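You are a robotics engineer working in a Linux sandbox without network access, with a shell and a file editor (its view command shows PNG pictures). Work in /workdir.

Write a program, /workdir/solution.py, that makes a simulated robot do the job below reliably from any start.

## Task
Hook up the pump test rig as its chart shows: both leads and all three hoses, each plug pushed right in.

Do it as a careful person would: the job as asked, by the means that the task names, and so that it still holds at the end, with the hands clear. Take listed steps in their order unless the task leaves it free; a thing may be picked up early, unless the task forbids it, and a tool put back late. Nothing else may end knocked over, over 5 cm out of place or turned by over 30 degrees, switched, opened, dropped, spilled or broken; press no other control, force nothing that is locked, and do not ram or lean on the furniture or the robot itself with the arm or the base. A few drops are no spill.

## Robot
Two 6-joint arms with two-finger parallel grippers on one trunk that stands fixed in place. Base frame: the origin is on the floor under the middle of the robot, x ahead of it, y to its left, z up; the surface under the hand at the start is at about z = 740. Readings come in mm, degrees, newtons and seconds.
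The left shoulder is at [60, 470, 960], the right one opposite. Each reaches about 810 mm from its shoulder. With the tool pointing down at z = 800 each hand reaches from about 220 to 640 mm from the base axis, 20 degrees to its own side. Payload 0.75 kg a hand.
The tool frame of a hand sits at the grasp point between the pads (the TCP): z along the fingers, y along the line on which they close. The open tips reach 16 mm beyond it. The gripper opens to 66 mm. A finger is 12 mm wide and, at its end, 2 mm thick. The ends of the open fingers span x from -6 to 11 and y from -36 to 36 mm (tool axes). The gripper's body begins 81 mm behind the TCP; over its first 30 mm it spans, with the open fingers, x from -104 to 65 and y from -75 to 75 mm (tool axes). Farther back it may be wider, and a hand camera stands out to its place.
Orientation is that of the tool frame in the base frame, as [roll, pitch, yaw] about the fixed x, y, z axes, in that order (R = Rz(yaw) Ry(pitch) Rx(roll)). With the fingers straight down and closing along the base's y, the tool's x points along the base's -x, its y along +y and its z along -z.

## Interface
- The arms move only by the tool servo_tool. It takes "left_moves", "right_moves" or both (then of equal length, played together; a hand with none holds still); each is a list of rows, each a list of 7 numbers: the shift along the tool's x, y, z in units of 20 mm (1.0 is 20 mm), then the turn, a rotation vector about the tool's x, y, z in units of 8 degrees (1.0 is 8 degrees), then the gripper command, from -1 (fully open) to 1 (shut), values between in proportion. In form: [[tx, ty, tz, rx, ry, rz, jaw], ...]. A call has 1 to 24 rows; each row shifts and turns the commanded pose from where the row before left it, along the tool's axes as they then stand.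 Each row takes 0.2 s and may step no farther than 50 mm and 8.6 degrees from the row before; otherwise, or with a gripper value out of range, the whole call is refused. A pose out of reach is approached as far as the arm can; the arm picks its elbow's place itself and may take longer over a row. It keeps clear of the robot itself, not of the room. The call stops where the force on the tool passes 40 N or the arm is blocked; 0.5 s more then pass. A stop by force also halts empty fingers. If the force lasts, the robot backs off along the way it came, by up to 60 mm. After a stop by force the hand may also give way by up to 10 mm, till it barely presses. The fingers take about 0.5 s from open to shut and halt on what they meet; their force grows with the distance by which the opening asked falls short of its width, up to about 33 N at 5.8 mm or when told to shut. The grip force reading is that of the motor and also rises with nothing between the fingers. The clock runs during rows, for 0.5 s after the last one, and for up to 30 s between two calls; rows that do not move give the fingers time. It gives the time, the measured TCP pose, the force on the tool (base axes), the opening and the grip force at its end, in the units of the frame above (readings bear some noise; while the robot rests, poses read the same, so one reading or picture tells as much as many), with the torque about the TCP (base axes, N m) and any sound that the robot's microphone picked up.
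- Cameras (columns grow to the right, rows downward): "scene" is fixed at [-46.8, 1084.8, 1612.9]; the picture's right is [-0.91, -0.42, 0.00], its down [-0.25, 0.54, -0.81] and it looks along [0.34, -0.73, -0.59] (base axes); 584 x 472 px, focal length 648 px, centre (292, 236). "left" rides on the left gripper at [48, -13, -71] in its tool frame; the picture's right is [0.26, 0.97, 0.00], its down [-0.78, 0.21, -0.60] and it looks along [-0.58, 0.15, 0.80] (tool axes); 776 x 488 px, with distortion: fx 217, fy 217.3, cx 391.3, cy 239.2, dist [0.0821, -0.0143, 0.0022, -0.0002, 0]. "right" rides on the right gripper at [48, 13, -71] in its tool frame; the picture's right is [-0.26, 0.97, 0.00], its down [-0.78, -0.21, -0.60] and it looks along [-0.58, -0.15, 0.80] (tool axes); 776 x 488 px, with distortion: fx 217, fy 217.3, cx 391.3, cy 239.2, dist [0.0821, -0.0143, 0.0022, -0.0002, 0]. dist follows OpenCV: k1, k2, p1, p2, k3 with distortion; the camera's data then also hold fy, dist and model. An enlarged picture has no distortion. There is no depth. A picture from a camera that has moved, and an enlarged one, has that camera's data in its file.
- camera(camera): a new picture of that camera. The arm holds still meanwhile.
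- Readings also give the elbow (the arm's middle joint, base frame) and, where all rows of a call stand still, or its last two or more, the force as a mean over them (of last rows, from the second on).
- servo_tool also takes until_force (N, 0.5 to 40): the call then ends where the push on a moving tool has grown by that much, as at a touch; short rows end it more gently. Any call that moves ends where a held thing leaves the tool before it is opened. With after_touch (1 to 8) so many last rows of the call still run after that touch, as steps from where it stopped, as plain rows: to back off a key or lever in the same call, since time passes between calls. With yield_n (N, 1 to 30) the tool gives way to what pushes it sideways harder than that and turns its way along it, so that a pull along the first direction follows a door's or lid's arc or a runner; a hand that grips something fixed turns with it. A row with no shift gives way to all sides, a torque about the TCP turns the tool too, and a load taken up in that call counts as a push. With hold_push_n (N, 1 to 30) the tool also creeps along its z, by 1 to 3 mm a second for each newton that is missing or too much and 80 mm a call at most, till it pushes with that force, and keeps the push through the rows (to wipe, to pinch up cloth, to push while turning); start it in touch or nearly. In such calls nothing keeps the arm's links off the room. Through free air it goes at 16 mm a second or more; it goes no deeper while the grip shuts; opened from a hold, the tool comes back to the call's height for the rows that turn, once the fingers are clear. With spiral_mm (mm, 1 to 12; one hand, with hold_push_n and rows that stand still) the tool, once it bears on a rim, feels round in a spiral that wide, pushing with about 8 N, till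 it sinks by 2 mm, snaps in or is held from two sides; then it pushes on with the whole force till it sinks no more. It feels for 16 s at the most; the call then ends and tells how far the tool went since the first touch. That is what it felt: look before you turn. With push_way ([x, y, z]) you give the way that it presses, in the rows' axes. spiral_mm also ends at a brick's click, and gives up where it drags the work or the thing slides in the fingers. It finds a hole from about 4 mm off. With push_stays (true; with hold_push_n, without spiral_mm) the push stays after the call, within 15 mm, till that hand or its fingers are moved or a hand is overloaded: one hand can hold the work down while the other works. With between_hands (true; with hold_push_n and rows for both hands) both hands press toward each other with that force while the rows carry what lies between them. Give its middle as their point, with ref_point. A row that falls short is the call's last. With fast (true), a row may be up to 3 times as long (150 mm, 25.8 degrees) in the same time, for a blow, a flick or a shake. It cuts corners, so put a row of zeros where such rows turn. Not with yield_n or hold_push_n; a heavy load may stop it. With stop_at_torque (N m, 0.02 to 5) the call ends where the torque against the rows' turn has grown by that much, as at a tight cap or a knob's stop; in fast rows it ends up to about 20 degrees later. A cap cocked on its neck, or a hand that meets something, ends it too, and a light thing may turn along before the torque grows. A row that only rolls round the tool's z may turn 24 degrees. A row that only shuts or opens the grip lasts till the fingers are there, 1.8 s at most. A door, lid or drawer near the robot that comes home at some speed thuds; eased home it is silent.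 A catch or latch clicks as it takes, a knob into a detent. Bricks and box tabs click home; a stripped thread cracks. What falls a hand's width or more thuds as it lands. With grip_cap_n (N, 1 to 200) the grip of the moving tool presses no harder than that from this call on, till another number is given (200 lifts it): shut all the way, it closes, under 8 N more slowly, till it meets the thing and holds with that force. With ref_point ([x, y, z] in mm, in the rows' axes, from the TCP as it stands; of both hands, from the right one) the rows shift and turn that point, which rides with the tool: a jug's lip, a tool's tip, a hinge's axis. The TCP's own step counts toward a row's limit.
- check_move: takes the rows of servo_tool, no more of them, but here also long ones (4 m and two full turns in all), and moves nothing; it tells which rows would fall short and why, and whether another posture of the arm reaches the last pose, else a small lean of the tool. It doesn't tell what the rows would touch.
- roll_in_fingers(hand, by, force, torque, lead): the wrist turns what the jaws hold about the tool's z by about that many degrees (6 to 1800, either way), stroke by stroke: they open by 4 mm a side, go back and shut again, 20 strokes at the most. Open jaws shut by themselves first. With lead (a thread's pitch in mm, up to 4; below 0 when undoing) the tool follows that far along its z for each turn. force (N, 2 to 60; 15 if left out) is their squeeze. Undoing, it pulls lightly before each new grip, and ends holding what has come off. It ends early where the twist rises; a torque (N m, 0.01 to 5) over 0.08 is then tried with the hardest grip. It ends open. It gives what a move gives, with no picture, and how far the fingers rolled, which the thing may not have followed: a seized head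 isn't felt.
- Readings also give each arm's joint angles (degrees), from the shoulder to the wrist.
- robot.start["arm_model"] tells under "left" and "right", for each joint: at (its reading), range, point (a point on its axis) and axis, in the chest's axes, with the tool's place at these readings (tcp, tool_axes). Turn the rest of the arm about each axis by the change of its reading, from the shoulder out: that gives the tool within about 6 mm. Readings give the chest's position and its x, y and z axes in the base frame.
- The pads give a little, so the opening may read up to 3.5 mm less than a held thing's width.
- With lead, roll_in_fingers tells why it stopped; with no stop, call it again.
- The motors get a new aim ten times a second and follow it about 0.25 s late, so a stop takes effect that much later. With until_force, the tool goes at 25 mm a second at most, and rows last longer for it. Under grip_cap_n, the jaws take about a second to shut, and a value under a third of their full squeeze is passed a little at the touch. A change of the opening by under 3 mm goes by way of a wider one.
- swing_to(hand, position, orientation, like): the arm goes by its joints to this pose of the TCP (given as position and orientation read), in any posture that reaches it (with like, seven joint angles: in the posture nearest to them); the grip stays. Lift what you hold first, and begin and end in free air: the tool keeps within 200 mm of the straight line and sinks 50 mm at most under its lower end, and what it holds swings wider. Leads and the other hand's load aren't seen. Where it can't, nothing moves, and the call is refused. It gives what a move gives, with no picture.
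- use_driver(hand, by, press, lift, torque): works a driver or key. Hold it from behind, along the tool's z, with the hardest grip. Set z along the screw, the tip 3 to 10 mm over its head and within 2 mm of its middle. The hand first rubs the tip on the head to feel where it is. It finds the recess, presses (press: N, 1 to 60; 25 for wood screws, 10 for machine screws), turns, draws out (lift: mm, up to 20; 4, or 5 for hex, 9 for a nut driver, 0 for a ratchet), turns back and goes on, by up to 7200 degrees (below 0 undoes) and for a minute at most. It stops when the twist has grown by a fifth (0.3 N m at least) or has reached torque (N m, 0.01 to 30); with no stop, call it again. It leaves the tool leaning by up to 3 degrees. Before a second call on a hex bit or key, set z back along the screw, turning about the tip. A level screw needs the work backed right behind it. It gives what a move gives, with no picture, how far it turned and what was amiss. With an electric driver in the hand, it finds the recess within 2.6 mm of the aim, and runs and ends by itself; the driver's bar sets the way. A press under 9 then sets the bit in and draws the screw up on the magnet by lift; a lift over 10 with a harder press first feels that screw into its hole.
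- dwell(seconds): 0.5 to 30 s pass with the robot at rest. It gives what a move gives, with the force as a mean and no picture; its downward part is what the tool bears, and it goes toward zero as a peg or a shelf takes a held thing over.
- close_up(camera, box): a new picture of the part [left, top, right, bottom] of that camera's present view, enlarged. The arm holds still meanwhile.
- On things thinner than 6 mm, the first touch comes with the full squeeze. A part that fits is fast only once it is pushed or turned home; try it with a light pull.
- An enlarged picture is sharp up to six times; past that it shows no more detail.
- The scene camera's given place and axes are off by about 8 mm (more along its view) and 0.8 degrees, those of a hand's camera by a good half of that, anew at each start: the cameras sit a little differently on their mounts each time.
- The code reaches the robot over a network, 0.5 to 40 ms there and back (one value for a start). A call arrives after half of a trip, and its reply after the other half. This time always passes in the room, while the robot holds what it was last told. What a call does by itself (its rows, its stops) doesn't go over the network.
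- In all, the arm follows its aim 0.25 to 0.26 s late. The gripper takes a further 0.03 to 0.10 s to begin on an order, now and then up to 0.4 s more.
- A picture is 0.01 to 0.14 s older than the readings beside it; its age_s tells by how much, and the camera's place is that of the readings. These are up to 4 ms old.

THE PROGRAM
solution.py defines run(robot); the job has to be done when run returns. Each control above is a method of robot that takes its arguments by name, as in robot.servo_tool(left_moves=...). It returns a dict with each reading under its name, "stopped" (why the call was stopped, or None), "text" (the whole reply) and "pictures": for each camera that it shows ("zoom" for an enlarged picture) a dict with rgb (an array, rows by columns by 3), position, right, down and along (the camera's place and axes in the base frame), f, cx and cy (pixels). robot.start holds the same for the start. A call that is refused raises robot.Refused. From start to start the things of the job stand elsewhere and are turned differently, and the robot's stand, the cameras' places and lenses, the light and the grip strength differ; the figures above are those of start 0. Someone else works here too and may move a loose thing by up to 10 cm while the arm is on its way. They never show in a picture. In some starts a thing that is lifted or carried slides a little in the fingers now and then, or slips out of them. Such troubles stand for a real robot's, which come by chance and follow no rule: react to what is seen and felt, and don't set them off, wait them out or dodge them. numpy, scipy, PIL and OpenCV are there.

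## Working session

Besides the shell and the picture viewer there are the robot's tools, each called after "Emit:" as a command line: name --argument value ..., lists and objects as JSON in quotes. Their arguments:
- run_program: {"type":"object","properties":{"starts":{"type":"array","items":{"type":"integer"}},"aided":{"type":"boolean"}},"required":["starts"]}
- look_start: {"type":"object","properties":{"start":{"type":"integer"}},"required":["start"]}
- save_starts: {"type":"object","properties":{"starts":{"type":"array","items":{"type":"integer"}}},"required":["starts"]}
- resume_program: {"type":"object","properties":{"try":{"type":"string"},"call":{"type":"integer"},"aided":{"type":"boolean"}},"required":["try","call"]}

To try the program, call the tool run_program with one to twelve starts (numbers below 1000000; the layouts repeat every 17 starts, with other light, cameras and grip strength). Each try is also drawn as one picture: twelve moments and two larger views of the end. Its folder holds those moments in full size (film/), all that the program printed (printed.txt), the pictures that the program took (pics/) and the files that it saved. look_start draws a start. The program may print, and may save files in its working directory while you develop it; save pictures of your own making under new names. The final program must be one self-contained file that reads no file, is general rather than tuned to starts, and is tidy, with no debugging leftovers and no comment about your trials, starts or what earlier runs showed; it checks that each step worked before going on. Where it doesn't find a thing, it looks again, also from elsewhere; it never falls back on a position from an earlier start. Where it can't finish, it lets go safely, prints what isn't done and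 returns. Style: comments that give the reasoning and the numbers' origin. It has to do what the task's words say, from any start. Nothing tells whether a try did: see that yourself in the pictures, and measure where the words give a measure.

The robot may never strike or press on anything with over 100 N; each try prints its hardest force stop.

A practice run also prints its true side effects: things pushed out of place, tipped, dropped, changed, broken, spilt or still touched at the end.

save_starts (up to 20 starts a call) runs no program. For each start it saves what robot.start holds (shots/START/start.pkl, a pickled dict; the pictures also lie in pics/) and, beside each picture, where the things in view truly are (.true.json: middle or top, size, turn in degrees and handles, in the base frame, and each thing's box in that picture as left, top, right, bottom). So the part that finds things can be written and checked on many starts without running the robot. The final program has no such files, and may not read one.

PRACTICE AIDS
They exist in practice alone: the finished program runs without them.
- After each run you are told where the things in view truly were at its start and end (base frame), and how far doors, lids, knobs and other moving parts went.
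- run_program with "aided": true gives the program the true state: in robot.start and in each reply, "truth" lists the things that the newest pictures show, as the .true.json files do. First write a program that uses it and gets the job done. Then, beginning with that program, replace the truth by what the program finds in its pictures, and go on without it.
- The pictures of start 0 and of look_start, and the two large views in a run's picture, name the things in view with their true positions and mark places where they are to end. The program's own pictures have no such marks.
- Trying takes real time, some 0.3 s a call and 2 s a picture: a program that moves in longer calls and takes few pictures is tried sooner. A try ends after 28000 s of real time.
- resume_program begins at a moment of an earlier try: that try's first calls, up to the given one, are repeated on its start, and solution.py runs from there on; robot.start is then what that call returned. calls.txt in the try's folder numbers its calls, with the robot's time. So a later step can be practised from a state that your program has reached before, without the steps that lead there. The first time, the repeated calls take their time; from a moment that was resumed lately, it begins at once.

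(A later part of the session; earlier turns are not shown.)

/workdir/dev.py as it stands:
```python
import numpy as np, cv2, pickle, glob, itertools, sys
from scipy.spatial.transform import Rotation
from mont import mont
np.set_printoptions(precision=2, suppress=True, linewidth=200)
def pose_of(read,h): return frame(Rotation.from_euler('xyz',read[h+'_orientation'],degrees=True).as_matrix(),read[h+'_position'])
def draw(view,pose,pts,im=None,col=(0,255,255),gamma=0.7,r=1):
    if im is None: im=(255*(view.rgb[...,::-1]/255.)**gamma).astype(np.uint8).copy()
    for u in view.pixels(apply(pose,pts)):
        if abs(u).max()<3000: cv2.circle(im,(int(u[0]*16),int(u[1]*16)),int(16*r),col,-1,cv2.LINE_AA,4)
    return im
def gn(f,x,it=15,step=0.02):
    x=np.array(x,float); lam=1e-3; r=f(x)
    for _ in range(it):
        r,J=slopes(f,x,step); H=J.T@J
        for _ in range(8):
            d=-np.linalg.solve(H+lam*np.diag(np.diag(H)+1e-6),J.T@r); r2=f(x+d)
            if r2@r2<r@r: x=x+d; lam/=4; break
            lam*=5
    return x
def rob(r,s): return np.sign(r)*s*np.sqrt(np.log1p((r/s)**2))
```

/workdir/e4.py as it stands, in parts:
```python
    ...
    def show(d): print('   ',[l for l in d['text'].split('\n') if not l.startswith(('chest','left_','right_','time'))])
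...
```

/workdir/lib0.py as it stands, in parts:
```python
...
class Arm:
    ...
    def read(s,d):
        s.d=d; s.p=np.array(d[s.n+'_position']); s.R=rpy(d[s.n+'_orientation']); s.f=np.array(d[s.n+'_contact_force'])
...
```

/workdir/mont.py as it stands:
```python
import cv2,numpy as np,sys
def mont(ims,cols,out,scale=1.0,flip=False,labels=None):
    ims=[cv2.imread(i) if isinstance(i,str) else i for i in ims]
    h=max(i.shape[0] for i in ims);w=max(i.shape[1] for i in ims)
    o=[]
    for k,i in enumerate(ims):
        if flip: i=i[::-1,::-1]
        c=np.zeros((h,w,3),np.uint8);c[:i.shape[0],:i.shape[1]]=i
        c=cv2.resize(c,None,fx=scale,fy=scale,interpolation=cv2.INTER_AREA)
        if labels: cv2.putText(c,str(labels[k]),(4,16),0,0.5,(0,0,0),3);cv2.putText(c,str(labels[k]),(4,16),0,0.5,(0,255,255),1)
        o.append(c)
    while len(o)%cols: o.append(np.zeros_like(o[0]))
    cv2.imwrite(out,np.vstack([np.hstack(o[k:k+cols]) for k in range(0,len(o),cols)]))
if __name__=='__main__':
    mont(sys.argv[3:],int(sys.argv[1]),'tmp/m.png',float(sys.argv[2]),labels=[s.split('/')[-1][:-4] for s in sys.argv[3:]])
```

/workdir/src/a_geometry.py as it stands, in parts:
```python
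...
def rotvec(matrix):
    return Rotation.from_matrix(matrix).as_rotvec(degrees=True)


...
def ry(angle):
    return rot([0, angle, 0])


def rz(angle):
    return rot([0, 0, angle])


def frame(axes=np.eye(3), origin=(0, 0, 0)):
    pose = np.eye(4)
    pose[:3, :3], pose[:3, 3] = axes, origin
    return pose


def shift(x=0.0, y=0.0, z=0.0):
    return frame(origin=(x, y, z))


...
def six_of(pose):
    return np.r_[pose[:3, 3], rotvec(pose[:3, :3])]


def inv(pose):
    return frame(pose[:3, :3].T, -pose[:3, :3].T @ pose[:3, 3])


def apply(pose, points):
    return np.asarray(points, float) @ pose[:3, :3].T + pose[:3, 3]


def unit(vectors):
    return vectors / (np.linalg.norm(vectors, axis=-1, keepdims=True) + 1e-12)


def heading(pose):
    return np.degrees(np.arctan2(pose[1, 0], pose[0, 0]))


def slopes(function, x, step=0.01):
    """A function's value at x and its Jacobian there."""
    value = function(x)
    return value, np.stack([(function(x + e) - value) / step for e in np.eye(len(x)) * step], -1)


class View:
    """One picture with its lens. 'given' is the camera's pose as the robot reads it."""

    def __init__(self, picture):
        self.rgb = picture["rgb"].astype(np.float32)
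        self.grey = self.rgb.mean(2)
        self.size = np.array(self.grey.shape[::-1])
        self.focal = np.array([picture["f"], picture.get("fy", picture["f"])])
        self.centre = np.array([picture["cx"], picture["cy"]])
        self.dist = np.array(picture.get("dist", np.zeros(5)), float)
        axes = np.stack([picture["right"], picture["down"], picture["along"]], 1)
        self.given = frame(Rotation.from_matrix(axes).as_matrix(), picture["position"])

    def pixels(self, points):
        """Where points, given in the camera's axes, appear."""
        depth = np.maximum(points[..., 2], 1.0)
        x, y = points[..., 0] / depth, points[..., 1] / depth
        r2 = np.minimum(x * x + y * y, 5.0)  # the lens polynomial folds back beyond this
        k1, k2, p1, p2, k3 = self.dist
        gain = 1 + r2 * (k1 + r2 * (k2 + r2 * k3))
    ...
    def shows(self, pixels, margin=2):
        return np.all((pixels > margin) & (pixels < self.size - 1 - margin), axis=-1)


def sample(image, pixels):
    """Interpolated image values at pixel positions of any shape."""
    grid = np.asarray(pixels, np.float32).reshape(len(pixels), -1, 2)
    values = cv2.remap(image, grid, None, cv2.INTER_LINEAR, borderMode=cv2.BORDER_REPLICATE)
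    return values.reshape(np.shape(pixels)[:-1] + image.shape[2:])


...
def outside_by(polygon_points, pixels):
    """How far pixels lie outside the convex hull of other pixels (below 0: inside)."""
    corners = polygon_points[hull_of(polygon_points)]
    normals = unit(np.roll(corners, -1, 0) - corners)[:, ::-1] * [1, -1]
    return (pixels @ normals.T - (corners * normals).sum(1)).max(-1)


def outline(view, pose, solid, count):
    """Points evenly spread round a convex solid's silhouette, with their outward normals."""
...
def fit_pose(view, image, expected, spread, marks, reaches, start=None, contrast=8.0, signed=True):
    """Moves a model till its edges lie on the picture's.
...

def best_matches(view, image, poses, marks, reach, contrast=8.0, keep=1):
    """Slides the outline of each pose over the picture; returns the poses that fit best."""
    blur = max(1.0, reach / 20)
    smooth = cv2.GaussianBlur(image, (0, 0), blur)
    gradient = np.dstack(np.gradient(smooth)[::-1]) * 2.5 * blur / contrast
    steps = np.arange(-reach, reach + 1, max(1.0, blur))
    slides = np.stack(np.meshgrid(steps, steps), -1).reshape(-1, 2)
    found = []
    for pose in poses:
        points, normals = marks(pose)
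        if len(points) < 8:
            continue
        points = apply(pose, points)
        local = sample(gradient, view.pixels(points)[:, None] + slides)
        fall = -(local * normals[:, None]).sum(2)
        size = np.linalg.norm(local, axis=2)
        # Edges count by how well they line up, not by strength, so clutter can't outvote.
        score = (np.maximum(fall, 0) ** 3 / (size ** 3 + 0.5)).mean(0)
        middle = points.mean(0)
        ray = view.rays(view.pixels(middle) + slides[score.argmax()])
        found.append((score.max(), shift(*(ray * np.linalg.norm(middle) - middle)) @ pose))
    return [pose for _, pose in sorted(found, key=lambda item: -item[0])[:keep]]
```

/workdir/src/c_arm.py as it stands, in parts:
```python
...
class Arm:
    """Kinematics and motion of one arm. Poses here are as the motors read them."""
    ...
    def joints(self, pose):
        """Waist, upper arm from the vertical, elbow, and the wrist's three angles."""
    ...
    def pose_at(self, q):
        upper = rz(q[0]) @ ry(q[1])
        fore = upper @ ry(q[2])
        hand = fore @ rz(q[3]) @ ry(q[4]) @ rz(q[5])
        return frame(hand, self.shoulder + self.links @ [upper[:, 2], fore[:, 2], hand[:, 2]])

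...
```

```bash
cd /workdir && cat > rf.py <<'E'
exec(open('dev.py').read()); exec(open('src/a_geometry.py').read()); exec(open('src/c_arm.py').read())
from geo import blobs,Cam
from ba1 import match
S=np.array([239.3,179.2,89,0,-56.1,-112.1,-191.3,-261.4,-349.8,-413.9])
class Rb: pass
rb=Rb(); rb.start=pickle.load(open('shots/0/start.pkl','rb')); A={h:Arm(rb,h) for h in('left','right')}
for s in range(17):
    st=pickle.load(open(f'shots/{s}/start.pkl','rb')); print(s,np.round(st['left_position']),np.round(st['left_orientation']),np.round(st['right_position']),np.round(st['right_orientation']),st['chest position'])
D=pickle.load(open('tmp/ja.pkl','rb')); M=pickle.load(open('tmp/fm2.pkl','rb'))[1]
def irls(f,x,sd,it=8):
    x0=x.copy()
    for k in range(it):
        r,J=slopes(f,x); w=1/(1+(r/max(1.0,30/2**k))**2)/0.7**2
        x=x-np.linalg.solve((J.T*w)@J+np.diag(1/sd**2),(J.T*w)@r+(x-x0)/sd**2)
    return x
ims=[]
for st in (1,3,8):
  o,V=D[6,st]; log=pickle.load(open(f'runs/006_start{st}/log.pkl','rb'))
  for h in A:
    a=A[h]; W=[v for v in V if v['h']==h]
    if len(W)<3: continue
    def cam(x,read): return a.pose_at(a.joints(read)+x[:6])@M[st,h]
    def f(x):
        out=[]
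        for v in W:
            p=apply(inv(cam(x,v['read']))@frame(rz(x[9]),x[6:9]),S[v['ids']][:,None]*[0,1,0]); out.append(((unit(p)-v['rays'])*np.linalg.norm(p,axis=1)[:,None]).ravel())
        return np.concatenate(out)
    x=irls(f,np.r_[np.zeros(6),o[:2],791.3,0],np.array([1,1.5,1.5,2,2,5,30,30,1,1.])); print(st,h,x,np.sqrt(np.mean(f(x)**2)*3))
    E=[]
    for fi in pickle.load(open('tmp/sc1.pkl','rb')):
        l=log[fi[2]] if fi[0]==st else None
        if l and l['hand']==h and fi[5]>.925:
            w=log[fi[1]]; C=cam(x,pose_of(w['read'],h))@inv(View(w['pic']).given)@View(l['pic']).given
            p=apply(C,apply(fi[4],[-13.7 if 'hose' in fi[3]['name'] else -15.4,0,0])*.99); E.append(p-fi[3]['centre'])
    print('   plugs',np.mean(E,0),np.std(E,0))
    if st==3:
        for i,l in enumerate(log):
            if l['tag']=='wide': w=l
            if l['tag']=='rig' and l['hand']==h:
                v=View(l['pic']); C=inv(cam(x,pose_of(w['read'],h))@inv(View(w['pic']).given)@v.given)@frame(rz(x[9]),x[6:9])
                for k in range(10):
                    u=v.pixels(apply(C,[0,S[k],0]))
                    if v.shows(u,60) and apply(C,[0,S[k],0])[2]>0:
                        j,ii=np.meshgrid(np.arange(200),np.arange(200)); im=sample(v.rgb,v.pixels(apply(C,np.stack([0*j,S[k]+20-j/5,20-ii/5],-1))))
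                        if im.mean()>50: ims.append((im[...,::-1].astype(np.uint8),f'{i} s{k}'))
mont([i for i,_ in ims],9,'tmp/m.png',labels=[l for _,l in ims])
E
time OMP_NUM_THREADS=1 python3 rf.py
```

```text
0 [ 375.  333. 1052.] [180.  -1. 180.] [ 287.   18. 1012.] [-179.   -1. -180.] [-0.1, 0.1, 959.9]
1 [ 315.  276. 1104.] [179.  -1. 180.] [ 349.  -41. 1012.] [-179.   -1. -180.] [0.3, -0.1, 960.0]
2 [ 380.  339. 1096.] [180.  -1. 180.] [ 352.   -9. 1011.] [-179.   -1. -180.] [0.0, -0.1, 960.0]
3 [ 277.   84. 1067.] [179.  -1. 180.] [ 370. -193. 1014.] [-179.   -1. -180.] [-0.0, -0.0, 960.0]
4 [ 338.  308. 1053.] [179.  -1. 180.] [ 350.  -30. 1012.] [-179.   -1. -180.] [0.0, -0.1, 960.1]
5 [ 290.  204. 1113.] [179.  -1. 180.] [ 282.  -62. 1047.] [-179.   -0. -180.] [-0.0, -0.0, 959.9]
6 [ 289.  205. 1114.] [179.  -1. 180.] [ 342.  -82. 1012.] [-179.   -1. -180.] [-0.2, -0.2, 960.1]
7 [ 298.  192. 1114.] [179.  -1. 180.] [ 342.  -87. 1013.] [-179.   -1. -180.] [0.1, 0.1, 959.9]
8 [ 332.  122. 1014.] [179.  -1. 180.] [ 271. -101. 1076.] [-179.   -1. -180.] [0.1, 0.2, 960.0]
9 [ 320.  150. 1035.] [179.  -1. 180.] [ 346.  -63. 1013.] [-179.   -1. -180.] [-0.1, -0.1, 960.1]
10 [ 321.  149. 1065.] [179.  -1. 180.] [ 265. -115. 1089.] [-179.   -0. -180.] [-0.0, -0.1, 960.0]
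11 [ 305.  287. 1117.] [ 179.   -1. -180.] [ 348.  -54. 1012.] [-179.   -1. -180.] [0.1, 0.2, 960.1]
12 [ 344.  239. 1089.] [179.  -1. 180.] [ 346.  -67. 1012.] [-179.   -1. -180.] [0.0, 0.0, 960.0]
13 [ 333.  118. 1014.] [179.  -1. 180.] [ 359. -214. 1046.] [-179.   -1. -180.] [-0.1, -0.2, 959.9]
14 [ 313.  165. 1036.] [179.  -1. 180.] [ 273.  -95. 1070.] [-179.   -1. -180.] [0.0, -0.0, 960.0]
15 [ 396.  310. 1040.] [179.  -1. 180.] [ 340.  -92. 1013.] [-179.   -1. -180.] [-0.0, -0.1, 960.0]
16 [ 292.  202. 1132.] [179.  -1. 180.] [ 340.  -96. 1039.] [-179.   -1. -180.] [0.1, -0.1, 959.9]
1 left [  0.33  -0.36   0.43  -1.83   0.55  -2.41 570.73 174.76 792.35  -0.39] 0.46469323649166117
   plugs [-4.46 -3.13  1.16] [1.26 0.56 1.  ]
3 left [  0.28  -0.53   0.29  -2.49  -0.18  -0.76 473.23  75.49 792.61  -0.27] 0.4166897942929955
   plugs [-0.59 -2.42  0.24] [1.13 0.87 1.05]
3 right [ -0.57  -0.02   0.17   2.91  -0.17   2.07 471.02  84.37 791.     0.51] 0.24816388792241936
   plugs [-1.5   4.27 -1.23] [1.25 0.5  0.43]
8 left [ -0.82   0.43  -0.1    3.89   0.5    1.33 525.66  84.66 790.14   0.72] 0.5672794879947312
   plugs [ 2.2   6.08 -1.34] [0.74 0.69 1.27]
8 right [ -0.37  -0.02  -0.16   2.7   -0.28  -1.16 522.83  83.96 791.91   0.35] 0.7213285951558117
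   plugs [-0.01  3.64  0.71] [1.32 0.46 0.98]
real	0m5.765s
user	0m3.821s
sys	0m0.728s
```

View /workdir/tmp/m.png

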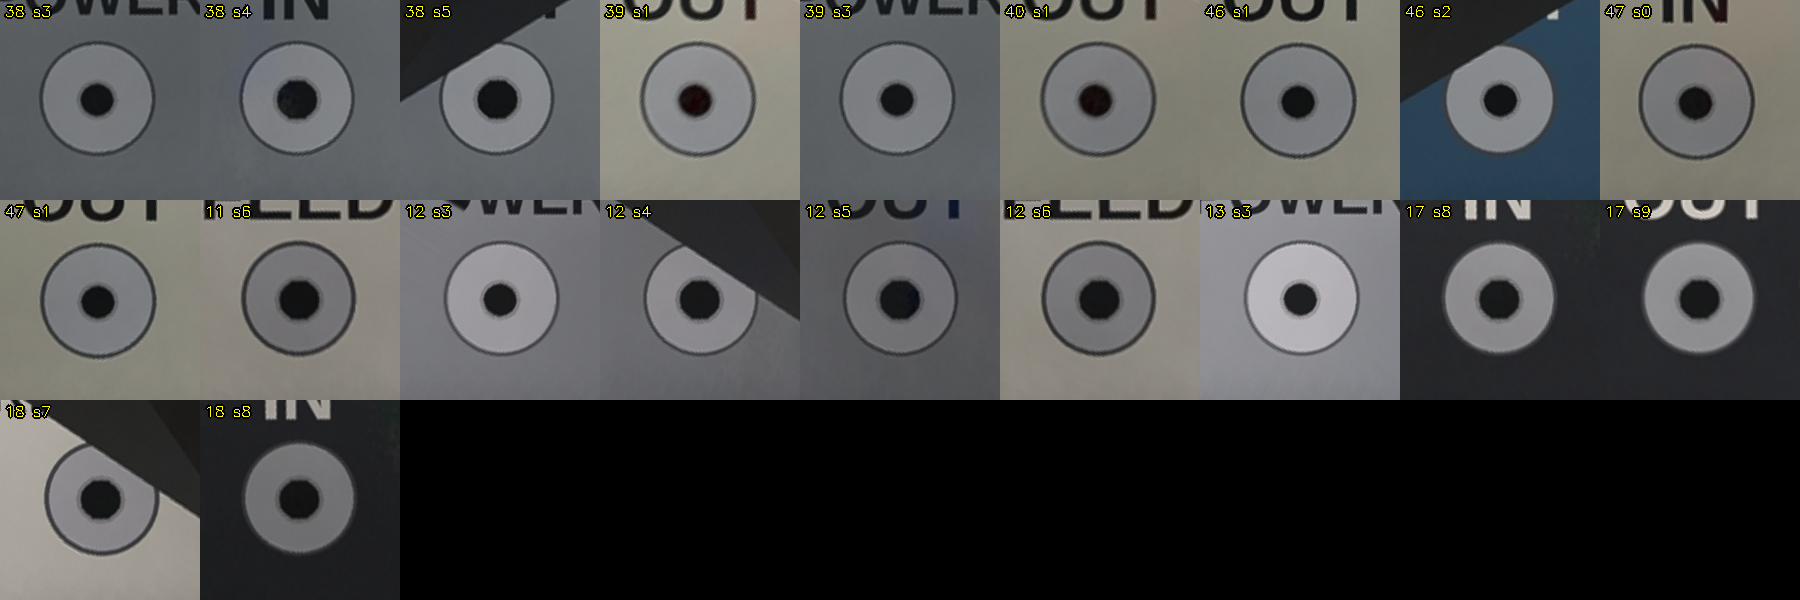

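```bash
cd /workdir && cat > t1.py <<'E'
exec(open('dev.py').read()); exec(open('src/a_geometry.py').read())
log=pickle.load(open('runs/005_start0/log.pkl','rb'))
idx=[15,17,19,24,26,28]
print([(i,'dist' in l['pic']) for i,l in enumerate(log)])
idx=[i for i in range(13,30) if 'dist' not in log[i]['pic']]
idx=idx[1:4]+idx[-3:]
mont([(255*(log[i]['pic']['rgb'][...,::-1]/255)**0.7).astype(np.uint8) for i in idx],3,'tmp/m.png',0.75,flip=True,labels=idx)
E
OMP_NUM_THREADS=1 python3 t1.py
```

```text
[(0, True), (1, False), (2, True), (3, False), (4, True), (5, False), (6, True), (7, False), (8, True), (9, False), (10, True), (11, False), (12, True), (13, False), (14, False), (15, False), (16, False), (17, False), (18, False), (19, False), (20, True), (21, True), (22, False), (23, False), (24, False), (25, False), (26, False), (27, False), (28, False), (29, True)]
```

View /workdir/tmp/m.png

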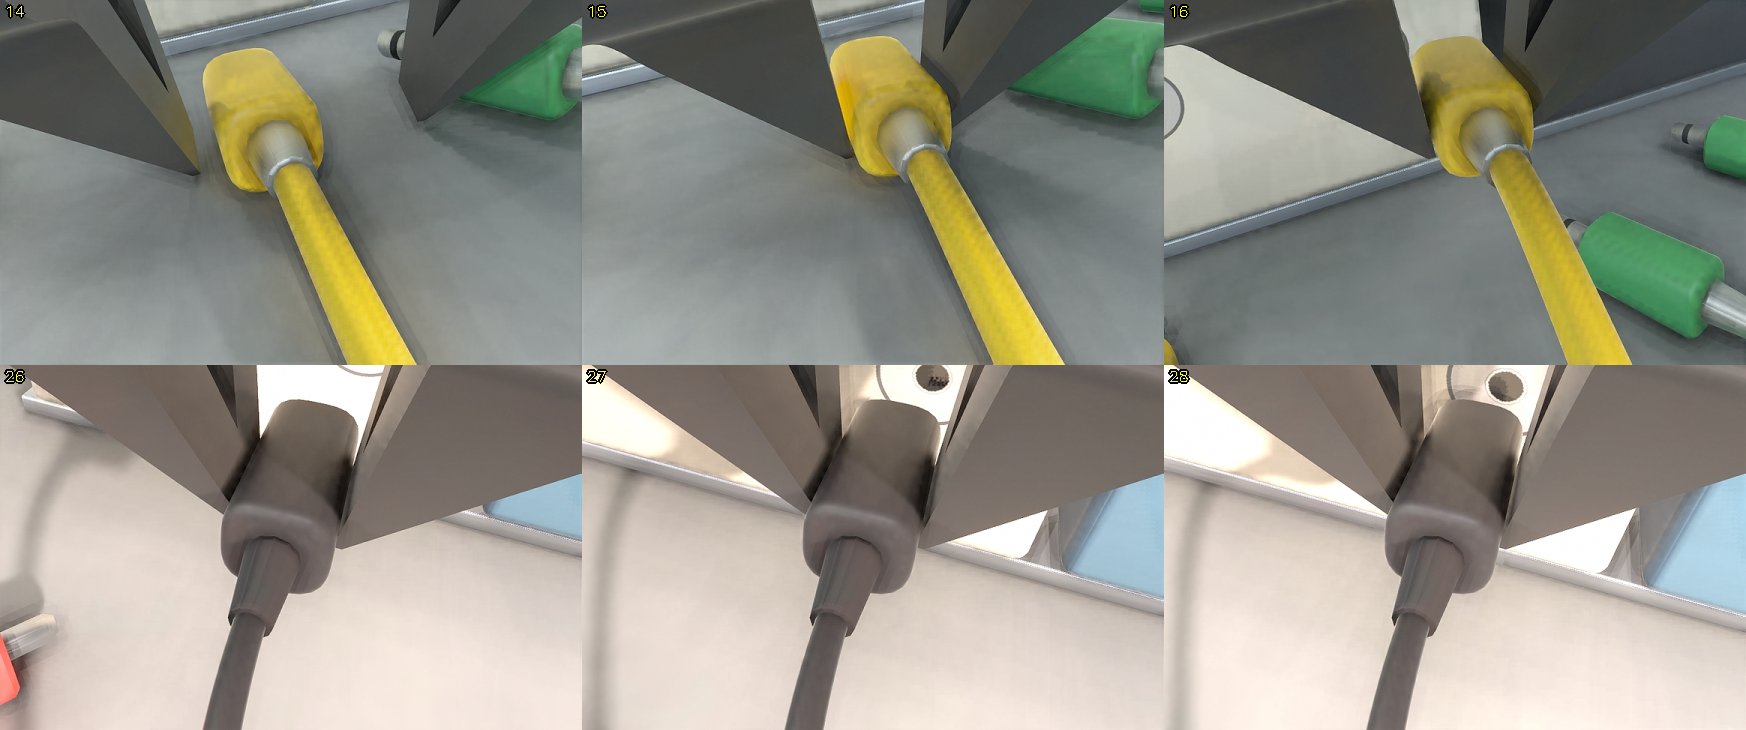

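```bash
cd /workdir && cat > src/b_things.py <<'E'

# -------------------------------------------------------------------------------- fingers

def finger(side, opening):
    """The last 26 mm of a finger as a wedge in the tool frame, measured from its silhouette."""
    corners = np.array([[7.6, 0, 16], [-2.6, 0, 16], [7.4, 1.9, 16], [-2.4, 1.9, 16],
                        [15.2, 2.5, -10], [-11.65, 2.5, -10], [12.65, 13.1, -10],
                        [-11.65, 13.1, -10]])
    return (corners + [0, opening / 2, 0]) * [1, side, 1]


def fit_fingers(view, given, opening):
    """The tool's pose in the camera's axes, from the dark fingertips before a lighter ground."""
    def marks(pose):
        points, normals = np.hstack([np.array(outline(view, pose, finger(side, opening), 120),
                                              dtype=object) for side in (1, -1)])
        return points, normals

    def marks(pose):
        both = [outline(view, pose, finger(side, opening), 120) for side in (1, -1)]
        points, normals = (np.vstack(part) for part in zip(*both))
        return points[points[:, 2] > -9], normals[points[:, 2] > -9]

    image = -view.grey
    start, = best_matches(view, image, [shift(z=d) @ given for d in range(-12, 13, 3)], marks, 80)
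    return fit_pose(view, image, given, [6, 6, 6, 0.5, 0.5, 0.5], marks, [20, 12, 8, 5, 3], start)


# ------------------------------------------------------------------------------------ rig

# The rig's frame has its origin in the mouth of PUMP POWER, x into the rig and z up. All
# sockets lie on its y axis, so one row of holes with these gaps tells where the rig stands.
SOCKETS = {"TIMER IN": 239.3, "TIMER OUT": 179.2, "SUPPLY OUT": 89.0, "PUMP POWER": 0.0,
           "PUMP IN": -56.1, "PUMP OUT": -112.1, "TANK FEED": -191.3, "TANK RETURN": -261.4,
           "GAUGE IN": -349.8, "GAUGE OUT": -413.9}
ROW = np.array([[0, y, 0] for y in SOCKETS.values()])
TABLE = 740.0
SOCKET_HEIGHT = 51.3  # above the table
RING_RADIUS = 11.0    # the light disc round each hole


def circle(count):
    angles = np.linspace(0, 2 * np.pi, count, endpoint=False)
    return np.stack([np.cos(angles), np.sin(angles)], 1)


def find_holes(view):
    """Pixels of the dark ellipses that have an even, lighter ring round them."""
    found = []
    for level in (25, 35, 50, 70, 95, 125, 160, 200):
        count, labels, stats, middles = cv2.connectedComponentsWithStats(
            (view.grey < level).astype(np.uint8), connectivity=4)
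        for label in range(1, count):
            left, top, width, height, area = stats[label]
            if not 4 <= area <= 3000 or area < 0.45 * width * height:
                continue
            rows, columns = np.nonzero(labels[top:top + height, left:left + width] == label)
            variances, axes = np.linalg.eigh(np.cov(columns, rows, bias=True) + np.eye(2) / 12)
            radii = 2 * np.sqrt(variances)
            if radii[1] > 3 * radii[0] or abs(area / (np.pi * radii.prod()) - 1) > 0.15:
                continue
            rim = circle(24) @ (axes * radii).T
            ring = sample(view.grey, middles[label] + np.stack([1.8 * rim, 2.2 * rim]))
            depth = np.percentile(ring, 5) - view.grey[top + rows, left + columns].min()
            if depth > 30 and ring.std() < 0.2 * depth:
                found.append((depth, middles[label]))
    holes = []
    for _, middle in sorted(found, key=lambda item: -item[0]):
        if all(np.linalg.norm(middle - other) > 3 for other in holes):
            holes.append(middle)
    return np.reshape(holes, (-1, 2))


def pair_up(view, places, holes, tolerance):
    """Indices of the places (base frame) that have a hole near their pixel, and of the holes."""
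    gaps = np.linalg.norm(view.see(places)[:, None] - holes, axis=2)
    paired = np.flatnonzero(gaps.min(1) < tolerance)
    return paired, gaps.argmin(1)[paired]


def match_row(view, holes):
    """The rig's pose that explains most of the holes, or None if it explains under five.

    Three holes in line, taken for three of the sockets, fix the row in space whatever the
    error of the hand's reading; the other holes then confirm or refute the guess.
    """
    eye, rays = view.pose[:3, 3], view.rays(holes) @ view.pose[:3, :3].T
    ahead = np.flatnonzero((rays[:, 0] > 0.15) & (rays[:, 2] < -0.05))
    ahead = ahead[np.argsort(-rays[ahead, 1] / rays[ahead, 0])]
    first, middle, last = np.array(list(itertools.combinations(ROW[:, 1], 3))).T
    share = (middle - first) / (last - first)
    best, most = None, 4
    for i, j, k in itertools.combinations(ahead, 3):
        if abs(unit(np.cross(rays[i], rays[k])) @ rays[j]) > 0.008:
            continue
        a, b = np.linalg.lstsq(rays[[i, k]].T, rays[j], rcond=None)[0]
        left, right = np.outer(a / (1 - share), rays[i]), np.outer(b / share, rays[k])
        scale = (first - last) / np.linalg.norm(left - right, axis=1)
        along = unit(left - right)
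        origins = eye + left * scale[:, None] - along * first[:, None]
        # The row runs across the robot, about level and at about the sockets' height.
        likely = ((along[:, 1] > np.cos(np.radians(25)))
                  & (np.abs(origins[:, 2] - TABLE - SOCKET_HEIGHT) < 60))
        for origin, way in zip(origins[likely], along[likely]):
            paired, _ = pair_up(view, origin + ROW[:, 1:2] * way, holes, 2.5)
            if len(paired) > most:
                square = unit(np.cross(way, [0, 0, 1]))
                best = frame(np.stack([square, way, np.cross(square, way)], 1), origin)
                most = len(paired)
    return best


def fit_socket(view, socket, hole_radius):
    """A socket's pose from the edges of its hole and ring, and the share of them that is seen."""
    def marks(pose):
        round_ = np.c_[np.zeros(48), circle(48)]
        points = np.vstack([RING_RADIUS * round_, hole_radius * round_])
        tangents = np.cross([1, 0, 0], points)
        normals = unit(view.pixels(apply(pose, points + 0.01 * tangents))
                       - view.pixels(apply(pose, points)))[:, ::-1] * [1, -1]
        normals *= np.sign(normals[0] @ (view.pixels(apply(pose, points[0]))
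                                         - view.pixels(pose[:3, 3])))
        normals[48:] *= -1  # the light ring falls off to dark both outward and inward
        return points, normals

    expected = inv(view.pose) @ socket
    per_mm = view.focal[0] / np.linalg.norm(expected[:3, 3])
    start, = best_matches(view, view.grey, [expected], marks, int(12 * per_mm), blur=0.35 * per_mm)
    pose, support = fit_pose(view, view.grey, expected, [1.5, 3, 3, 0.01, 0.5, 0.5], marks,
                             per_mm * np.array([1.2, 0.8, 0.6]), start)
    return frame(socket[:3, :3], (view.pose @ pose)[:3, 3]), support


# ---------------------------------------------------------------------------------- plugs

class Shape:
    """A plug in its own frame: x along the pin, the origin in the middle of the body's front."""

    def __init__(self, width, corner, length, chamfer, pin, hole_radius):
        self.width, self.length, self.pin, self.hole_radius = width, length, pin, hole_radius
        quarter = circle(24)[:7]
        section = np.vstack([(width / 2 - corner + corner * quarter) * signs
                             for signs in itertools.product((1, -1), repeat=2)])
        # Cross sections from the chamfered front to the rear edge, which is rounded by 2 mm.
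        insets = [(0, chamfer), (-1.3, 0)] + [(2 - length - 2 * s, 2 - 2 * c)
                                              for c, s in circle(12)[:4]]
        self.body = np.vstack([np.c_[np.full(28, x), section * (1 - 2 * inset / width)]
                               for x, inset in insets])
        self.boot = np.vstack([np.c_[np.full(12, x), 5.5 * circle(12)] for x in (-30, -45)])
        self.middle = np.array([-length / 2, 0, 0])

    def marks(self, view, pose):
        """The body's outline, without the stretch that the cable's boot hides or crosses."""
        points, normals = outline(view, pose, self.body, 80)
        free = outside_by(view.pixels(apply(pose, self.boot)), view.pixels(apply(pose, points))) > 0
        return points[free], normals[free]


# Sizes in mm, from silhouettes of the plugs seen from several sides.
LEAD = Shape(width=15.8, corner=5.2, length=30.3, chamfer=1.4, pin=9.5, hole_radius=3.2)
HOSE = Shape(width=16.9, corner=5.8, length=30.9, chamfer=2.2, pin=14.7, hole_radius=4.0)
E
python3 - <<'E'
s=open('/workdir/src/b_things.py').read()
a=s.index('    def marks(pose):\n        points, normals = np.hstack'); b=s.index('    def marks(pose):\n        both')
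open('/workdir/src/b_things.py','w').write(s[:a]+s[b:])
s=open('/workdir/src/a_geometry.py').read()
s=s.replace('''    """One picture with its lens. 'given' is the camera's pose as the robot reads it."""''','''    """One picture with its lens.

    given is the camera's pose as the robot reads it; pose is the same once it is corrected.
    """''')
s=s.replace('''picture["position"])

    def pixels''','''picture["position"])
        self.pose = self.given

    def see(self, points):
        """Where points, given in the base frame, appear."""
        return self.pixels(apply(inv(self.pose), points))

    def pixels''')
s=s.replace("def best_matches(view, image, poses, marks, reach, contrast=8.0, keep=1):","def best_matches(view, image, poses, marks, reach, contrast=8.0, keep=1, blur=None):").replace("    blur = max(1.0, reach / 20)\n","    blur = max(1.0, blur or reach / 20)\n")
open('/workdir/src/a_geometry.py','w').write(s)
E
cat > src/c_arm.py <<'E'

# ------------------------------------------------------------------------------------ arm

# Half the dead band that friction leaves between a joint's command and its angle (degrees;
# waist, shoulder, elbow, forearm roll, wrist pitch, hand roll), a little under its usual size.
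DEAD_BAND = np.array([0.27, 0.55, 0.33, 0.15, 0.12, 0.15])
# How far each joint's reading is likely to be off; the 2 to 6 degrees lie mostly in the wrist.
JOINT_ERROR = np.array([0.7, 1.0, 1.0, 2.5, 2.0, 4.0])
OPEN = 66.0


def hand_pose(position, pitch, yaw=0.0):
    """The tool pointing down, leaning its fingers forward by pitch, and turned by yaw."""
    return frame(rz(yaw) @ ry(180 - pitch), position)


class Arm:
    """One arm with its camera. Poses are true ones, as far as the arm has been calibrated."""

    def __init__(self, robot, name):
        self.robot, self.name = robot, name
        self.side = 1 if name == "left" else -1
        model = robot.start["arm_model"][name]
        shoulder, elbow, wrist = np.array(model["point"])[[1, 3, 5]]
        self.shoulder = shoulder + robot.start["chest position"]
        self.links = np.linalg.norm([elbow - shoulder, wrist - elbow, model["tcp"] - wrist], axis=1)
        self.take(robot.start)
        self.aim = self.read.copy()  # the command that the robot holds
        self.slack = np.zeros(6)     # where each joint's command stands in its dead band
        self.offsets = np.zeros(6)   # true joint angles less their readings
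        self.opening = OPEN
        # The camera in the tool frame: as the robot gives it, and as the fingertips show it.
        self.given_mount = inv(self.read) @ View(robot.start["pictures"][name]).given
        self.mount = self.given_mount
        self.rig = None              # the rig's pose as this arm's camera finds it
        self.sightings = []          # joint readings, with the sockets seen and their rays

    def take(self, reply):
        angles = reply[self.name + "_orientation"]
        self.read = frame(Rotation.from_euler("xyz", angles, degrees=True).as_matrix(),
                          reply[self.name + "_position"])
        self.force = np.array(reply[self.name + "_contact_force"])
        self.width = reply[self.name + "_grip_width"]
        self.reply = reply

    @property
    def pose(self):
        return self.pose_at(self.joints(self.read) + self.offsets)

    def joints(self, pose):
        """Waist, upper arm from the vertical, elbow, and the wrist's three angles."""
        upper, fore, hand = self.links
        wrist = pose[:3, 3] - hand * pose[:3, 2] - self.shoulder
        span = np.linalg.norm(wrist)
        line = np.arctan2(np.hypot(wrist[0], wrist[1]), wrist[2])
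        above = np.arccos(np.clip((upper**2 + span**2 - fore**2) / (2 * upper * span), -1, 1))
        below = np.arccos(np.clip((fore**2 + span**2 - upper**2) / (2 * fore * span), -1, 1))
        big = np.degrees([np.arctan2(wrist[1], wrist[0]), line - above, above + below])
        rest = (rz(big[0]) @ ry(big[1] + big[2])).T @ pose[:3, :3]
        return np.r_[big, np.degrees([np.arctan2(rest[1, 2], rest[0, 2]),
                                      np.arccos(np.clip(rest[2, 2], -1, 1)),
                                      np.arctan2(rest[2, 1], -rest[2, 0])])]

    def pose_at(self, q):
        upper = rz(q[0]) @ ry(q[1])
        fore = upper @ ry(q[2])
        hand = fore @ rz(q[3]) @ ry(q[4]) @ rz(q[5])
        return frame(hand, self.shoulder + self.links @ [upper[:, 2], fore[:, 2], hand[:, 2]])

    def margin(self, pose):
        """Degrees to spare before a joint's limit, a straight elbow or a straight wrist."""
        q = self.joints(pose)
        return min(80 - q[1], q[2] - 22, 150 - q[2], q[4] - 12, 115 - q[4],
                   (150 - abs(q[3])) / 3, (168 - abs(q[5])) / 2)

    def path(self, start, goal, step):
        """Poses up to the goal, about step mm and a fifth as many degrees apart.

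        The TCP goes straight. The hand turns as it would if the joints ran evenly, which keeps
        the wrist from flipping on the way.
        """
        first, last = self.joints(start), self.joints(goal)
        way = goal[:3, 3] - start[:3, 3]
        turn = np.linalg.norm(rotvec(start[:3, :3].T @ goal[:3, :3]))
        count = int(max(np.linalg.norm(way), 5 * turn, 3 * np.abs(last - first).max()) / step) + 1
        return [frame(self.pose_at(first + (last - first) * k / count)[:3, :3],
                      start[:3, 3] + way * k / count) for k in range(1, count + 1)]

    def send(self, aims, **options):
        """Plays a list of commanded poses; returns why it was stopped, or None."""
        jaw = float(np.clip(1 - 2 * self.opening / OPEN, -1, 1))
        for first in range(0, len(aims), 24):
            rows = []
            for aim in aims[first:first + 24]:
                row = six_of(inv(self.aim) @ aim) / [20, 20, 20, 8, 8, 8]
                rows.append([float(value) for value in row] + [jaw])
                self.aim = aim
            self.take(self.robot.servo_tool(**{self.name + "_moves": rows}, **options))
            if self.reply["stopped"] or "hold_push_n" in options:
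                # The robot has put its command back at the hand.
                self.aim, self.slack = self.read.copy(), np.zeros(6)
                return self.reply["stopped"]
        return None

    def travel(self, *waypoints, step=25.0, **options):
        """Goes through the waypoints, with every joint led across its dead band."""
        before = self.joints(self.read)
        sag = inv(self.pose_at(before + self.slack)) @ self.aim
        aims, start, slack, moved = [], self.pose, self.slack, np.zeros(6)
        for goal in waypoints:
            moved = self.joints(goal) - self.offsets - before
            for pose in self.path(start, goal, step):
                q = self.joints(pose) - self.offsets
                slack = np.clip(slack + 10 * (q - before), -DEAD_BAND, DEAD_BAND)
                aims.append(self.pose_at(q + slack) @ sag)
                before = q
            start = goal
        stopped = self.send(aims, **options)
        if not stopped:
            # A joint that hardly had to move may have stuck; then its slack took up the step.
            stuck = np.where(np.abs(moved) < 0.6, before - self.joints(self.read), 0)
            self.slack = np.clip(slack + stuck, -DEAD_BAND, DEAD_BAND)
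        return stopped

    def grip(self, opening):
        self.opening = opening
        self.send([self.aim] * 3)

    def look(self, about=None, half=None):
        """A picture; enlarged if given points (base frame) and the half width (px) to show."""
        wide = View(self.robot.start["pictures"][self.name])
        wide.pose = self.pose @ self.mount
        if about is None:
            view = View(self.robot.camera(camera=self.name)["pictures"][self.name])
        else:
            half = np.array([half, half * wide.size[1] / wide.size[0]])
            middle = np.clip(wide.see(about).reshape(-1, 2).mean(0), half, wide.size - half)
            box = [int(edge) for edge in np.r_[middle - half, middle + half]]
            view = View(self.robot.close_up(camera=self.name, box=box)["pictures"]["zoom"])
        # An enlarged picture has axes of its own, turned toward its part of the view.
        view.pose = wide.pose @ frame((inv(self.read @ self.given_mount) @ view.given)[:3, :3])
        return view

    def find_mount(self):
        """Places the camera on the hand by where it sees the open fingertips."""
        view = self.look(apply(self.pose, [0, 0, 5]), 160)
        tool, support = fit_fingers(view, inv(view.pose) @ self.pose, OPEN)
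        if support > 0.6:
            self.mount = inv(tool) @ inv(view.pose) @ self.pose @ self.mount
        return support > 0.6

    def sight_rig(self):
        """Looks for the sockets and, with all sightings so far, refits the rig and the joints."""
        view = self.look()
        holes = find_holes(view)
        rig = match_row(view, holes) if len(holes) >= 5 else None
        if rig is not None:
            sockets, paired = pair_up(view, apply(rig, ROW), holes, 2.5)
        elif self.rig is not None and len(holes):
            rig = self.rig
            sockets, paired = pair_up(view, apply(rig, ROW), holes, 10)
        else:
            return 0
        self.sightings.append((self.joints(self.read), sockets, view.rays(holes[paired])))

        def rig_at(x):
            return frame(rz(x[9]), x[6:9])

        def misses(x):
            found = []
            for q, seen, rays in self.sightings:
                places = apply(inv(self.pose_at(q + x[:6]) @ self.mount) @ rig_at(x), ROW[seen])
                found.append(places - rays * np.linalg.norm(places, axis=1, keepdims=True))
            return np.concatenate(found).ravel()

        likely = np.r_[np.zeros(6), rig[:2, 3], TABLE + SOCKET_HEIGHT, 0]
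        stiffness = np.diag(1 / np.r_[JOINT_ERROR, 50, 50, 1.5, 5] ** 2)
        x = likely
        for scale in (30, 15, 8, 4, 2, 1.5, 1.5):
            miss, jacobian = slopes(misses, x)
            weighted = jacobian.T / (1 + (miss / scale) ** 2) / 0.7 ** 2
            x = x - np.linalg.solve(weighted @ jacobian + stiffness,
                                    weighted @ miss + stiffness @ (x - likely))
        self.offsets, self.rig = x[:6], rig_at(x)
        self.residual = misses(x)
        return len(sockets)
E
cat > build.sh <<'E'
#!/bin/bash
# usage: build.sh [extra files]
cd /workdir; cat src/[0a-z]_*.py "$@" > solution.py; python3 -m py_compile solution.py
E
chmod +x build.sh
cat > x_survey.py <<'E'
import sys,pickle
def run(robot):
    np.set_printoptions(precision=1, suppress=True, linewidth=200)
    out=sys.stdout; sys.stdout=open('log.txt','w')
    L=Arm(robot,'left');R=Arm(robot,'right'); log=[]
    truth={(t['name'],tuple(t['centre'])):t for t in robot.start['truth']}
    def note(a,tag):
        d=robot.camera(camera=a.name); p=d['pictures'][a.name]; v=View(p)
        for t in d['truth']: truth[t['name'],tuple(t['centre'])]=t
        log.append(dict(hand=a.name,tag=tag,pic=p,pose=a.pose@a.mount,tool=a.pose,rig=a.rig,truth=d['truth']))
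    def go(a,T):
        s=a.travel(T); print(a.name,T[:3,3],'margin',round(a.margin(T)),a.pose[:3,3]-T[:3,3],s)
    for a in (R,L): go(a,hand_pose([330,480*a.side,1000],0))
    for a in (R,L):
        s=a.side
        go(a,hand_pose([420,s*150,1050],50)); print('mount',a.find_mount(),a.mount[:3,3])
        for T in (hand_pose([400,s*40,950],45),hand_pose([410,s*260,950],35,-s*20)):
            go(a,T); print(a.sight_rig(),a.offsets,None if a.rig is None else (a.rig[:3,3],heading(a.rig),a.residual.std()))
            note(a,'rig')
        x,y=a.rig[:2,3]
        for T in (hand_pose([x-90,y+(200 if s>0 else -380),860],15 if s>0 else 30),hand_pose([x-90,s*30,850],45)):
            go(a,T); print(a.sight_rig(),a.offsets,a.rig[:3,3],heading(a.rig),a.residual.std())
            note(a,'near')
        for dy in ((-60,80,220) if s>0 else (-100,-240,-380)):
            go(a,hand_pose([x-70,y+dy,900],10)); note(a,'table')
        go(a,hand_pose([330,480*s,1000],0))
    pickle.dump(log,open('log.pkl','wb'))
    sys.stdout=out
E
./build.sh x_survey.py && python3 -c "
import pickle;st=pickle.load(open('shots/0/start.pkl','rb'));print(st['pictures'].keys(),st['pictures']['left'].keys())"
```

```text
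dict_keys(['scene', 'right', 'left']) dict_keys(['position', 'right', 'down', 'along', 'f', 'cx', 'cy', 'fy', 'dist', 'model', 'age_s', 'rgb'])
```

Emit:
run_program --starts '[0,1,2,3]' --aided true

```text
start 0: the program ran to its end; ended at 57 s after 44 calls; force stops 0; side effects: none; picture: runs/007_start0/film.png
truly, at the start (base frame, mm): red lead middle [328.0, 513.0, 743.0]; red power plug middle [443.0, 467.0, 748.0], turned -128.0 degrees; red power plug middle [399.0, 412.0, 748.0], turned -128.0 degrees; black lead middle [360.0, 279.0, 743.0]; black power plug middle [473.0, 328.0, 748.0], turned -83.0 degrees; black power plug middle [482.0, 259.0, 748.0], turned -83.0 degrees; blue hose middle [290.0, 243.0, 745.0]; blue hose plug middle [410.0, 205.0, 749.0], turned -123.0 degrees; blue hose plug middle [371.0, 148.0, 748.0], turned -124.0 degrees; yellow hose middle [338.0, 31.0, 744.0]; yellow hose plug middle [462.0, 47.0, 748.0], turned -99.0 degrees; yellow hose plug middle [452.0, -22.0, 748.0], turned -99.0 degrees; green hose middle [342.0, -143.0, 744.0]; green hose plug middle [444.0, -71.0, 748.0], turned -71.0 degrees; green hose plug middle [467.0, -137.0, 748.0], turned -71.0 degrees; cell pack middle [320.0, -305.0, 748.0], turned 0.0 degrees
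truly, at the end (base frame, mm): red lead middle [328.0, 513.0, 743.0]; red power plug middle [443.0, 467.0, 748.0], turned -128.0 degrees; red power plug middle [399.0, 412.0, 748.0], turned -128.0 degrees; black lead middle [360.0, 279.0, 743.0]; black power plug middle [473.0, 328.0, 748.0], turned -83.0 degrees; black power plug middle [482.0, 259.0, 748.0], turned -83.0 degrees; blue hose middle [290.0, 243.0, 745.0]; blue hose plug middle [410.0, 205.0, 749.0], turned -123.0 degrees; blue hose plug middle [371.0, 148.0, 748.0], turned -124.0 degrees; yellow hose middle [338.0, 31.0, 744.0]; yellow hose plug middle [462.0, 47.0, 748.0], turned -99.0 degrees; yellow hose plug middle [452.0, -22.0, 748.0], turned -99.0 degrees; green hose middle [342.0, -143.0, 744.0]; green hose plug middle [444.0, -71.0, 748.0], turned -71.0 degrees; green hose plug middle [467.0, -137.0, 748.0], turned -71.0 degrees; brown spares box right front ear middle [280.0, -471.0, 741.0], turned to -0.0 degrees (shut 90.0, open 0.0)
truly, parts that move: brown spares box right front ear turns from 90 (shut) to 0 (open) degrees: -0 at the start, -0 to -0 on the way, -0 at the end; brown spares box front wall turns from 90 (shut) to 0 (open) degrees: -0 at the start, -0 to -0 on the way, -0 at the end

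start 1: the program ran to its end; ended at 57 s after 44 calls; force stops 0; side effects: none; picture: runs/007_start1/film.png
truly, at the start (base frame, mm): red lead middle [358.0, 455.0, 743.0]; red power plug middle [482.0, 451.0, 748.0], turned -108.0 degrees; red power plug middle [460.0, 384.0, 748.0], turned -108.0 degrees; black lead middle [353.0, 198.0, 743.0]; black power plug middle [434.0, 292.0, 748.0], turned -57.0 degrees; black power plug middle [472.0, 233.0, 748.0], turned -57.0 degrees; blue hose middle [397.0, 92.0, 744.0]; blue hose plug middle [508.0, 151.0, 748.0], turned -78.0 degrees; blue hose plug middle [522.0, 83.0, 748.0], turned -78.0 degrees; yellow hose middle [314.0, -34.0, 744.0]; yellow hose plug middle [439.0, -32.0, 748.0], turned -105.0 degrees; yellow hose plug middle [420.0, -100.0, 748.0], turned -105.0 degrees; green hose middle [333.0, -191.0, 744.0]; green hose plug middle [455.0, -163.0, 748.0], turned -93.0 degrees; green hose plug middle [451.0, -233.0, 748.0], turned -93.0 degrees; cell pack middle [370.0, -355.0, 748.0], turned 0.0 degrees
truly, at the end (base frame, mm): red lead middle [358.0, 455.0, 743.0]; red power plug middle [482.0, 451.0, 748.0], turned -108.0 degrees; red power plug middle [460.0, 384.0, 748.0], turned -108.0 degrees; black lead middle [353.0, 198.0, 743.0]; black power plug middle [472.0, 233.0, 748.0], turned -57.0 degrees; blue hose middle [397.0, 92.0, 744.0]; blue hose plug middle [508.0, 151.0, 748.0], turned -78.0 degrees; blue hose plug middle [522.0, 83.0, 748.0], turned -78.0 degrees; yellow hose middle [314.0, -34.0, 744.0]; yellow hose plug middle [439.0, -32.0, 748.0], turned -105.0 degrees; yellow hose plug middle [420.0, -100.0, 748.0], turned -105.0 degrees; green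 hose middle [333.0, -191.0, 744.0]; green hose plug middle [455.0, -163.0, 748.0], turned -93.0 degrees; green hose plug middle [451.0, -233.0, 748.0], turned -93.0 degrees; brown spares box right front ear middle [330.0, -521.0, 741.0], turned to -0.0 degrees (shut 90.0, open 0.0); brown spares box wall top middle [445.0, -486.0, 741.0], turned to -0.0 degrees (shut 90.0, open 0.0)
truly, parts that move: brown spares box right front ear turns from 90 (shut) to 0 (open) degrees: -0 at the start, -0 to -0 on the way, -0 at the end; brown spares box wall top turns from 90 (shut) to 0 (open) degrees: -0 at the start, -0 to -0 on the way, -0 at the end

start 2: the program ran to its end; ended at 56 s after 44 calls; force stops 0; side effects: none; picture: runs/007_start2/film.png
truly, at the start (base frame, mm): red lead middle [330.0, 461.0, 743.0]; red power plug middle [451.0, 435.0, 748.0], turned -118.0 degrees; red power plug middle [418.0, 374.0, 748.0], turned -118.0 degrees; black lead middle [289.0, 297.0, 743.0]; black power plug middle [413.0, 302.0, 748.0], turned -104.0 degrees; black power plug middle [395.0, 234.0, 748.0], turned -104.0 degrees; blue hose middle [339.0, 193.0, 744.0]; blue hose plug middle [468.0, 210.0, 748.0], turned -110.0 degrees; blue hose plug middle [445.0, 144.0, 748.0], turned -110.0 degrees; yellow hose middle [295.0, -34.0, 744.0]; yellow hose plug middle [409.0, 18.0, 748.0], turned -82.0 degrees; yellow hose plug middle [419.0, -51.0, 748.0], turned -82.0 degrees; green hose middle [260.0, -170.0, 744.0]; green hose plug middle [345.0, -78.0, 748.0], turned -59.0 degrees; green hose plug middle [381.0, -137.0, 748.0], turned -59.0 degrees; cell pack middle [320.0, -305.0, 748.0], turned 0.0 degrees
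truly, at the end (base frame, mm): red lead middle [330.0, 461.0, 743.0]; red power plug middle [451.0, 435.0, 748.0], turned -118.0 degrees; red power plug middle [418.0, 374.0, 748.0], turned -118.0 degrees; black lead middle [289.0, 297.0, 743.0]; black power plug middle [413.0, 302.0, 748.0], turned -104.0 degrees; blue hose middle [339.0, 193.0, 744.0]; blue hose plug middle [468.0, 210.0, 748.0], turned -110.0 degrees; yellow hose middle [295.0, -34.0, 744.0]; yellow hose plug middle [409.0, 18.0, 748.0], turned -82.0 degrees; yellow hose plug middle [419.0, -51.0, 748.0], turned -82.0 degrees; green hose middle [260.0, -170.0, 744.0]; green hose plug middle [345.0, -78.0, 748.0], turned -59.0 degrees; green hose plug middle [381.0, -137.0, 748.0], turned -59.0 degrees; brown spares box right front ear middle [280.0, -471.0, 741.0], turned to -0.0 degrees (shut 90.0, open 0.0); brown spares box front wall middle [395.0, -468.0, 741.0], turned to -0.0 degrees (shut 90.0, open 0.0); brown spares box wall top middle [395.0, -436.0, 741.0], turned to -0.0 degrees (shut 90.0, open 0.0)
truly, parts that move: brown spares box right front ear turns from 90 (shut) to 0 (open) degrees: -0 at the start, -0 to -0 on the way, -0 at the end; brown spares box front wall turns from 90 (shut) to 0 (open) degrees: -0 at the start, -0 to -0 on the way, -0 at the end; brown spares box wall top turns from 90 (shut) to 0 (open) degrees: -0 at the start, -0 to -0 on the way, -0 at the end

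start 3: the program ran to its end; ended at 54 s after 44 calls; force stops 0; side effects: none; picture: runs/007_start3/film.png
truly, at the start (base frame, mm): red lead middle [286.0, 348.0, 743.0]; red power plug middle [407.0, 327.0, 748.0], turned -117.0 degrees; red power plug middle [376.0, 264.0, 748.0], turned -117.0 degrees; black lead middle [271.0, 206.0, 743.0]; black power plug middle [395.0, 205.0, 748.0], turned -107.0 degrees; black power plug middle [374.0, 138.0, 748.0], turned -107.0 degrees; blue hose middle [299.0, 7.0, 744.0]; blue hose plug middle [423.0, 26.0, 748.0], turned -98.0 degrees; blue hose plug middle [413.0, -43.0, 748.0], turned -98.0 degrees; yellow hose middle [278.0, -232.0, 744.0]; yellow hose plug middle [348.0, -129.0, 748.0], turned -50.0 degrees; yellow hose plug middle [393.0, -182.0, 748.0], turned -50.0 degrees; green hose middle [270.0, -337.0, 744.0]; green hose plug middle [365.0, -256.0, 748.0], turned -66.0 degrees; green hose plug middle [394.0, -320.0, 748.0], turned -66.0 degrees; nozzle pack middle [410.0, -455.0, 749.0], turned 0.0 degrees
truly, at the end (base frame, mm): red lead middle [286.0, 348.0, 743.0]; red power plug middle [407.0, 327.0, 748.0], turned -117.0 degrees; red power plug middle [376.0, 264.0, 748.0], turned -117.0 degrees; black lead middle [271.0, 206.0, 743.0]; black power plug middle [395.0, 205.0, 748.0], turned -107.0 degrees; black power plug middle [374.0, 138.0, 748.0], turned -107.0 degrees; blue hose middle [299.0, 7.0, 744.0]; blue hose plug middle [423.0, 26.0, 748.0], turned -98.0 degrees; blue hose plug middle [413.0, -43.0, 748.0], turned -98.0 degrees; yellow hose middle [278.0, -232.0, 744.0]; yellow hose plug middle [348.0, -129.0, 748.0], turned -50.0 degrees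; yellow hose plug middle [393.0, -182.0, 748.0], turned -50.0 degrees; green hose middle [270.0, -337.0, 744.0]; green hose plug middle [365.0, -256.0, 748.0], turned -66.0 degrees; green hose plug middle [394.0, -320.0, 748.0], turned -66.0 degrees; cell pack middle [270.0, -455.0, 748.0], turned 0.0 degrees
```

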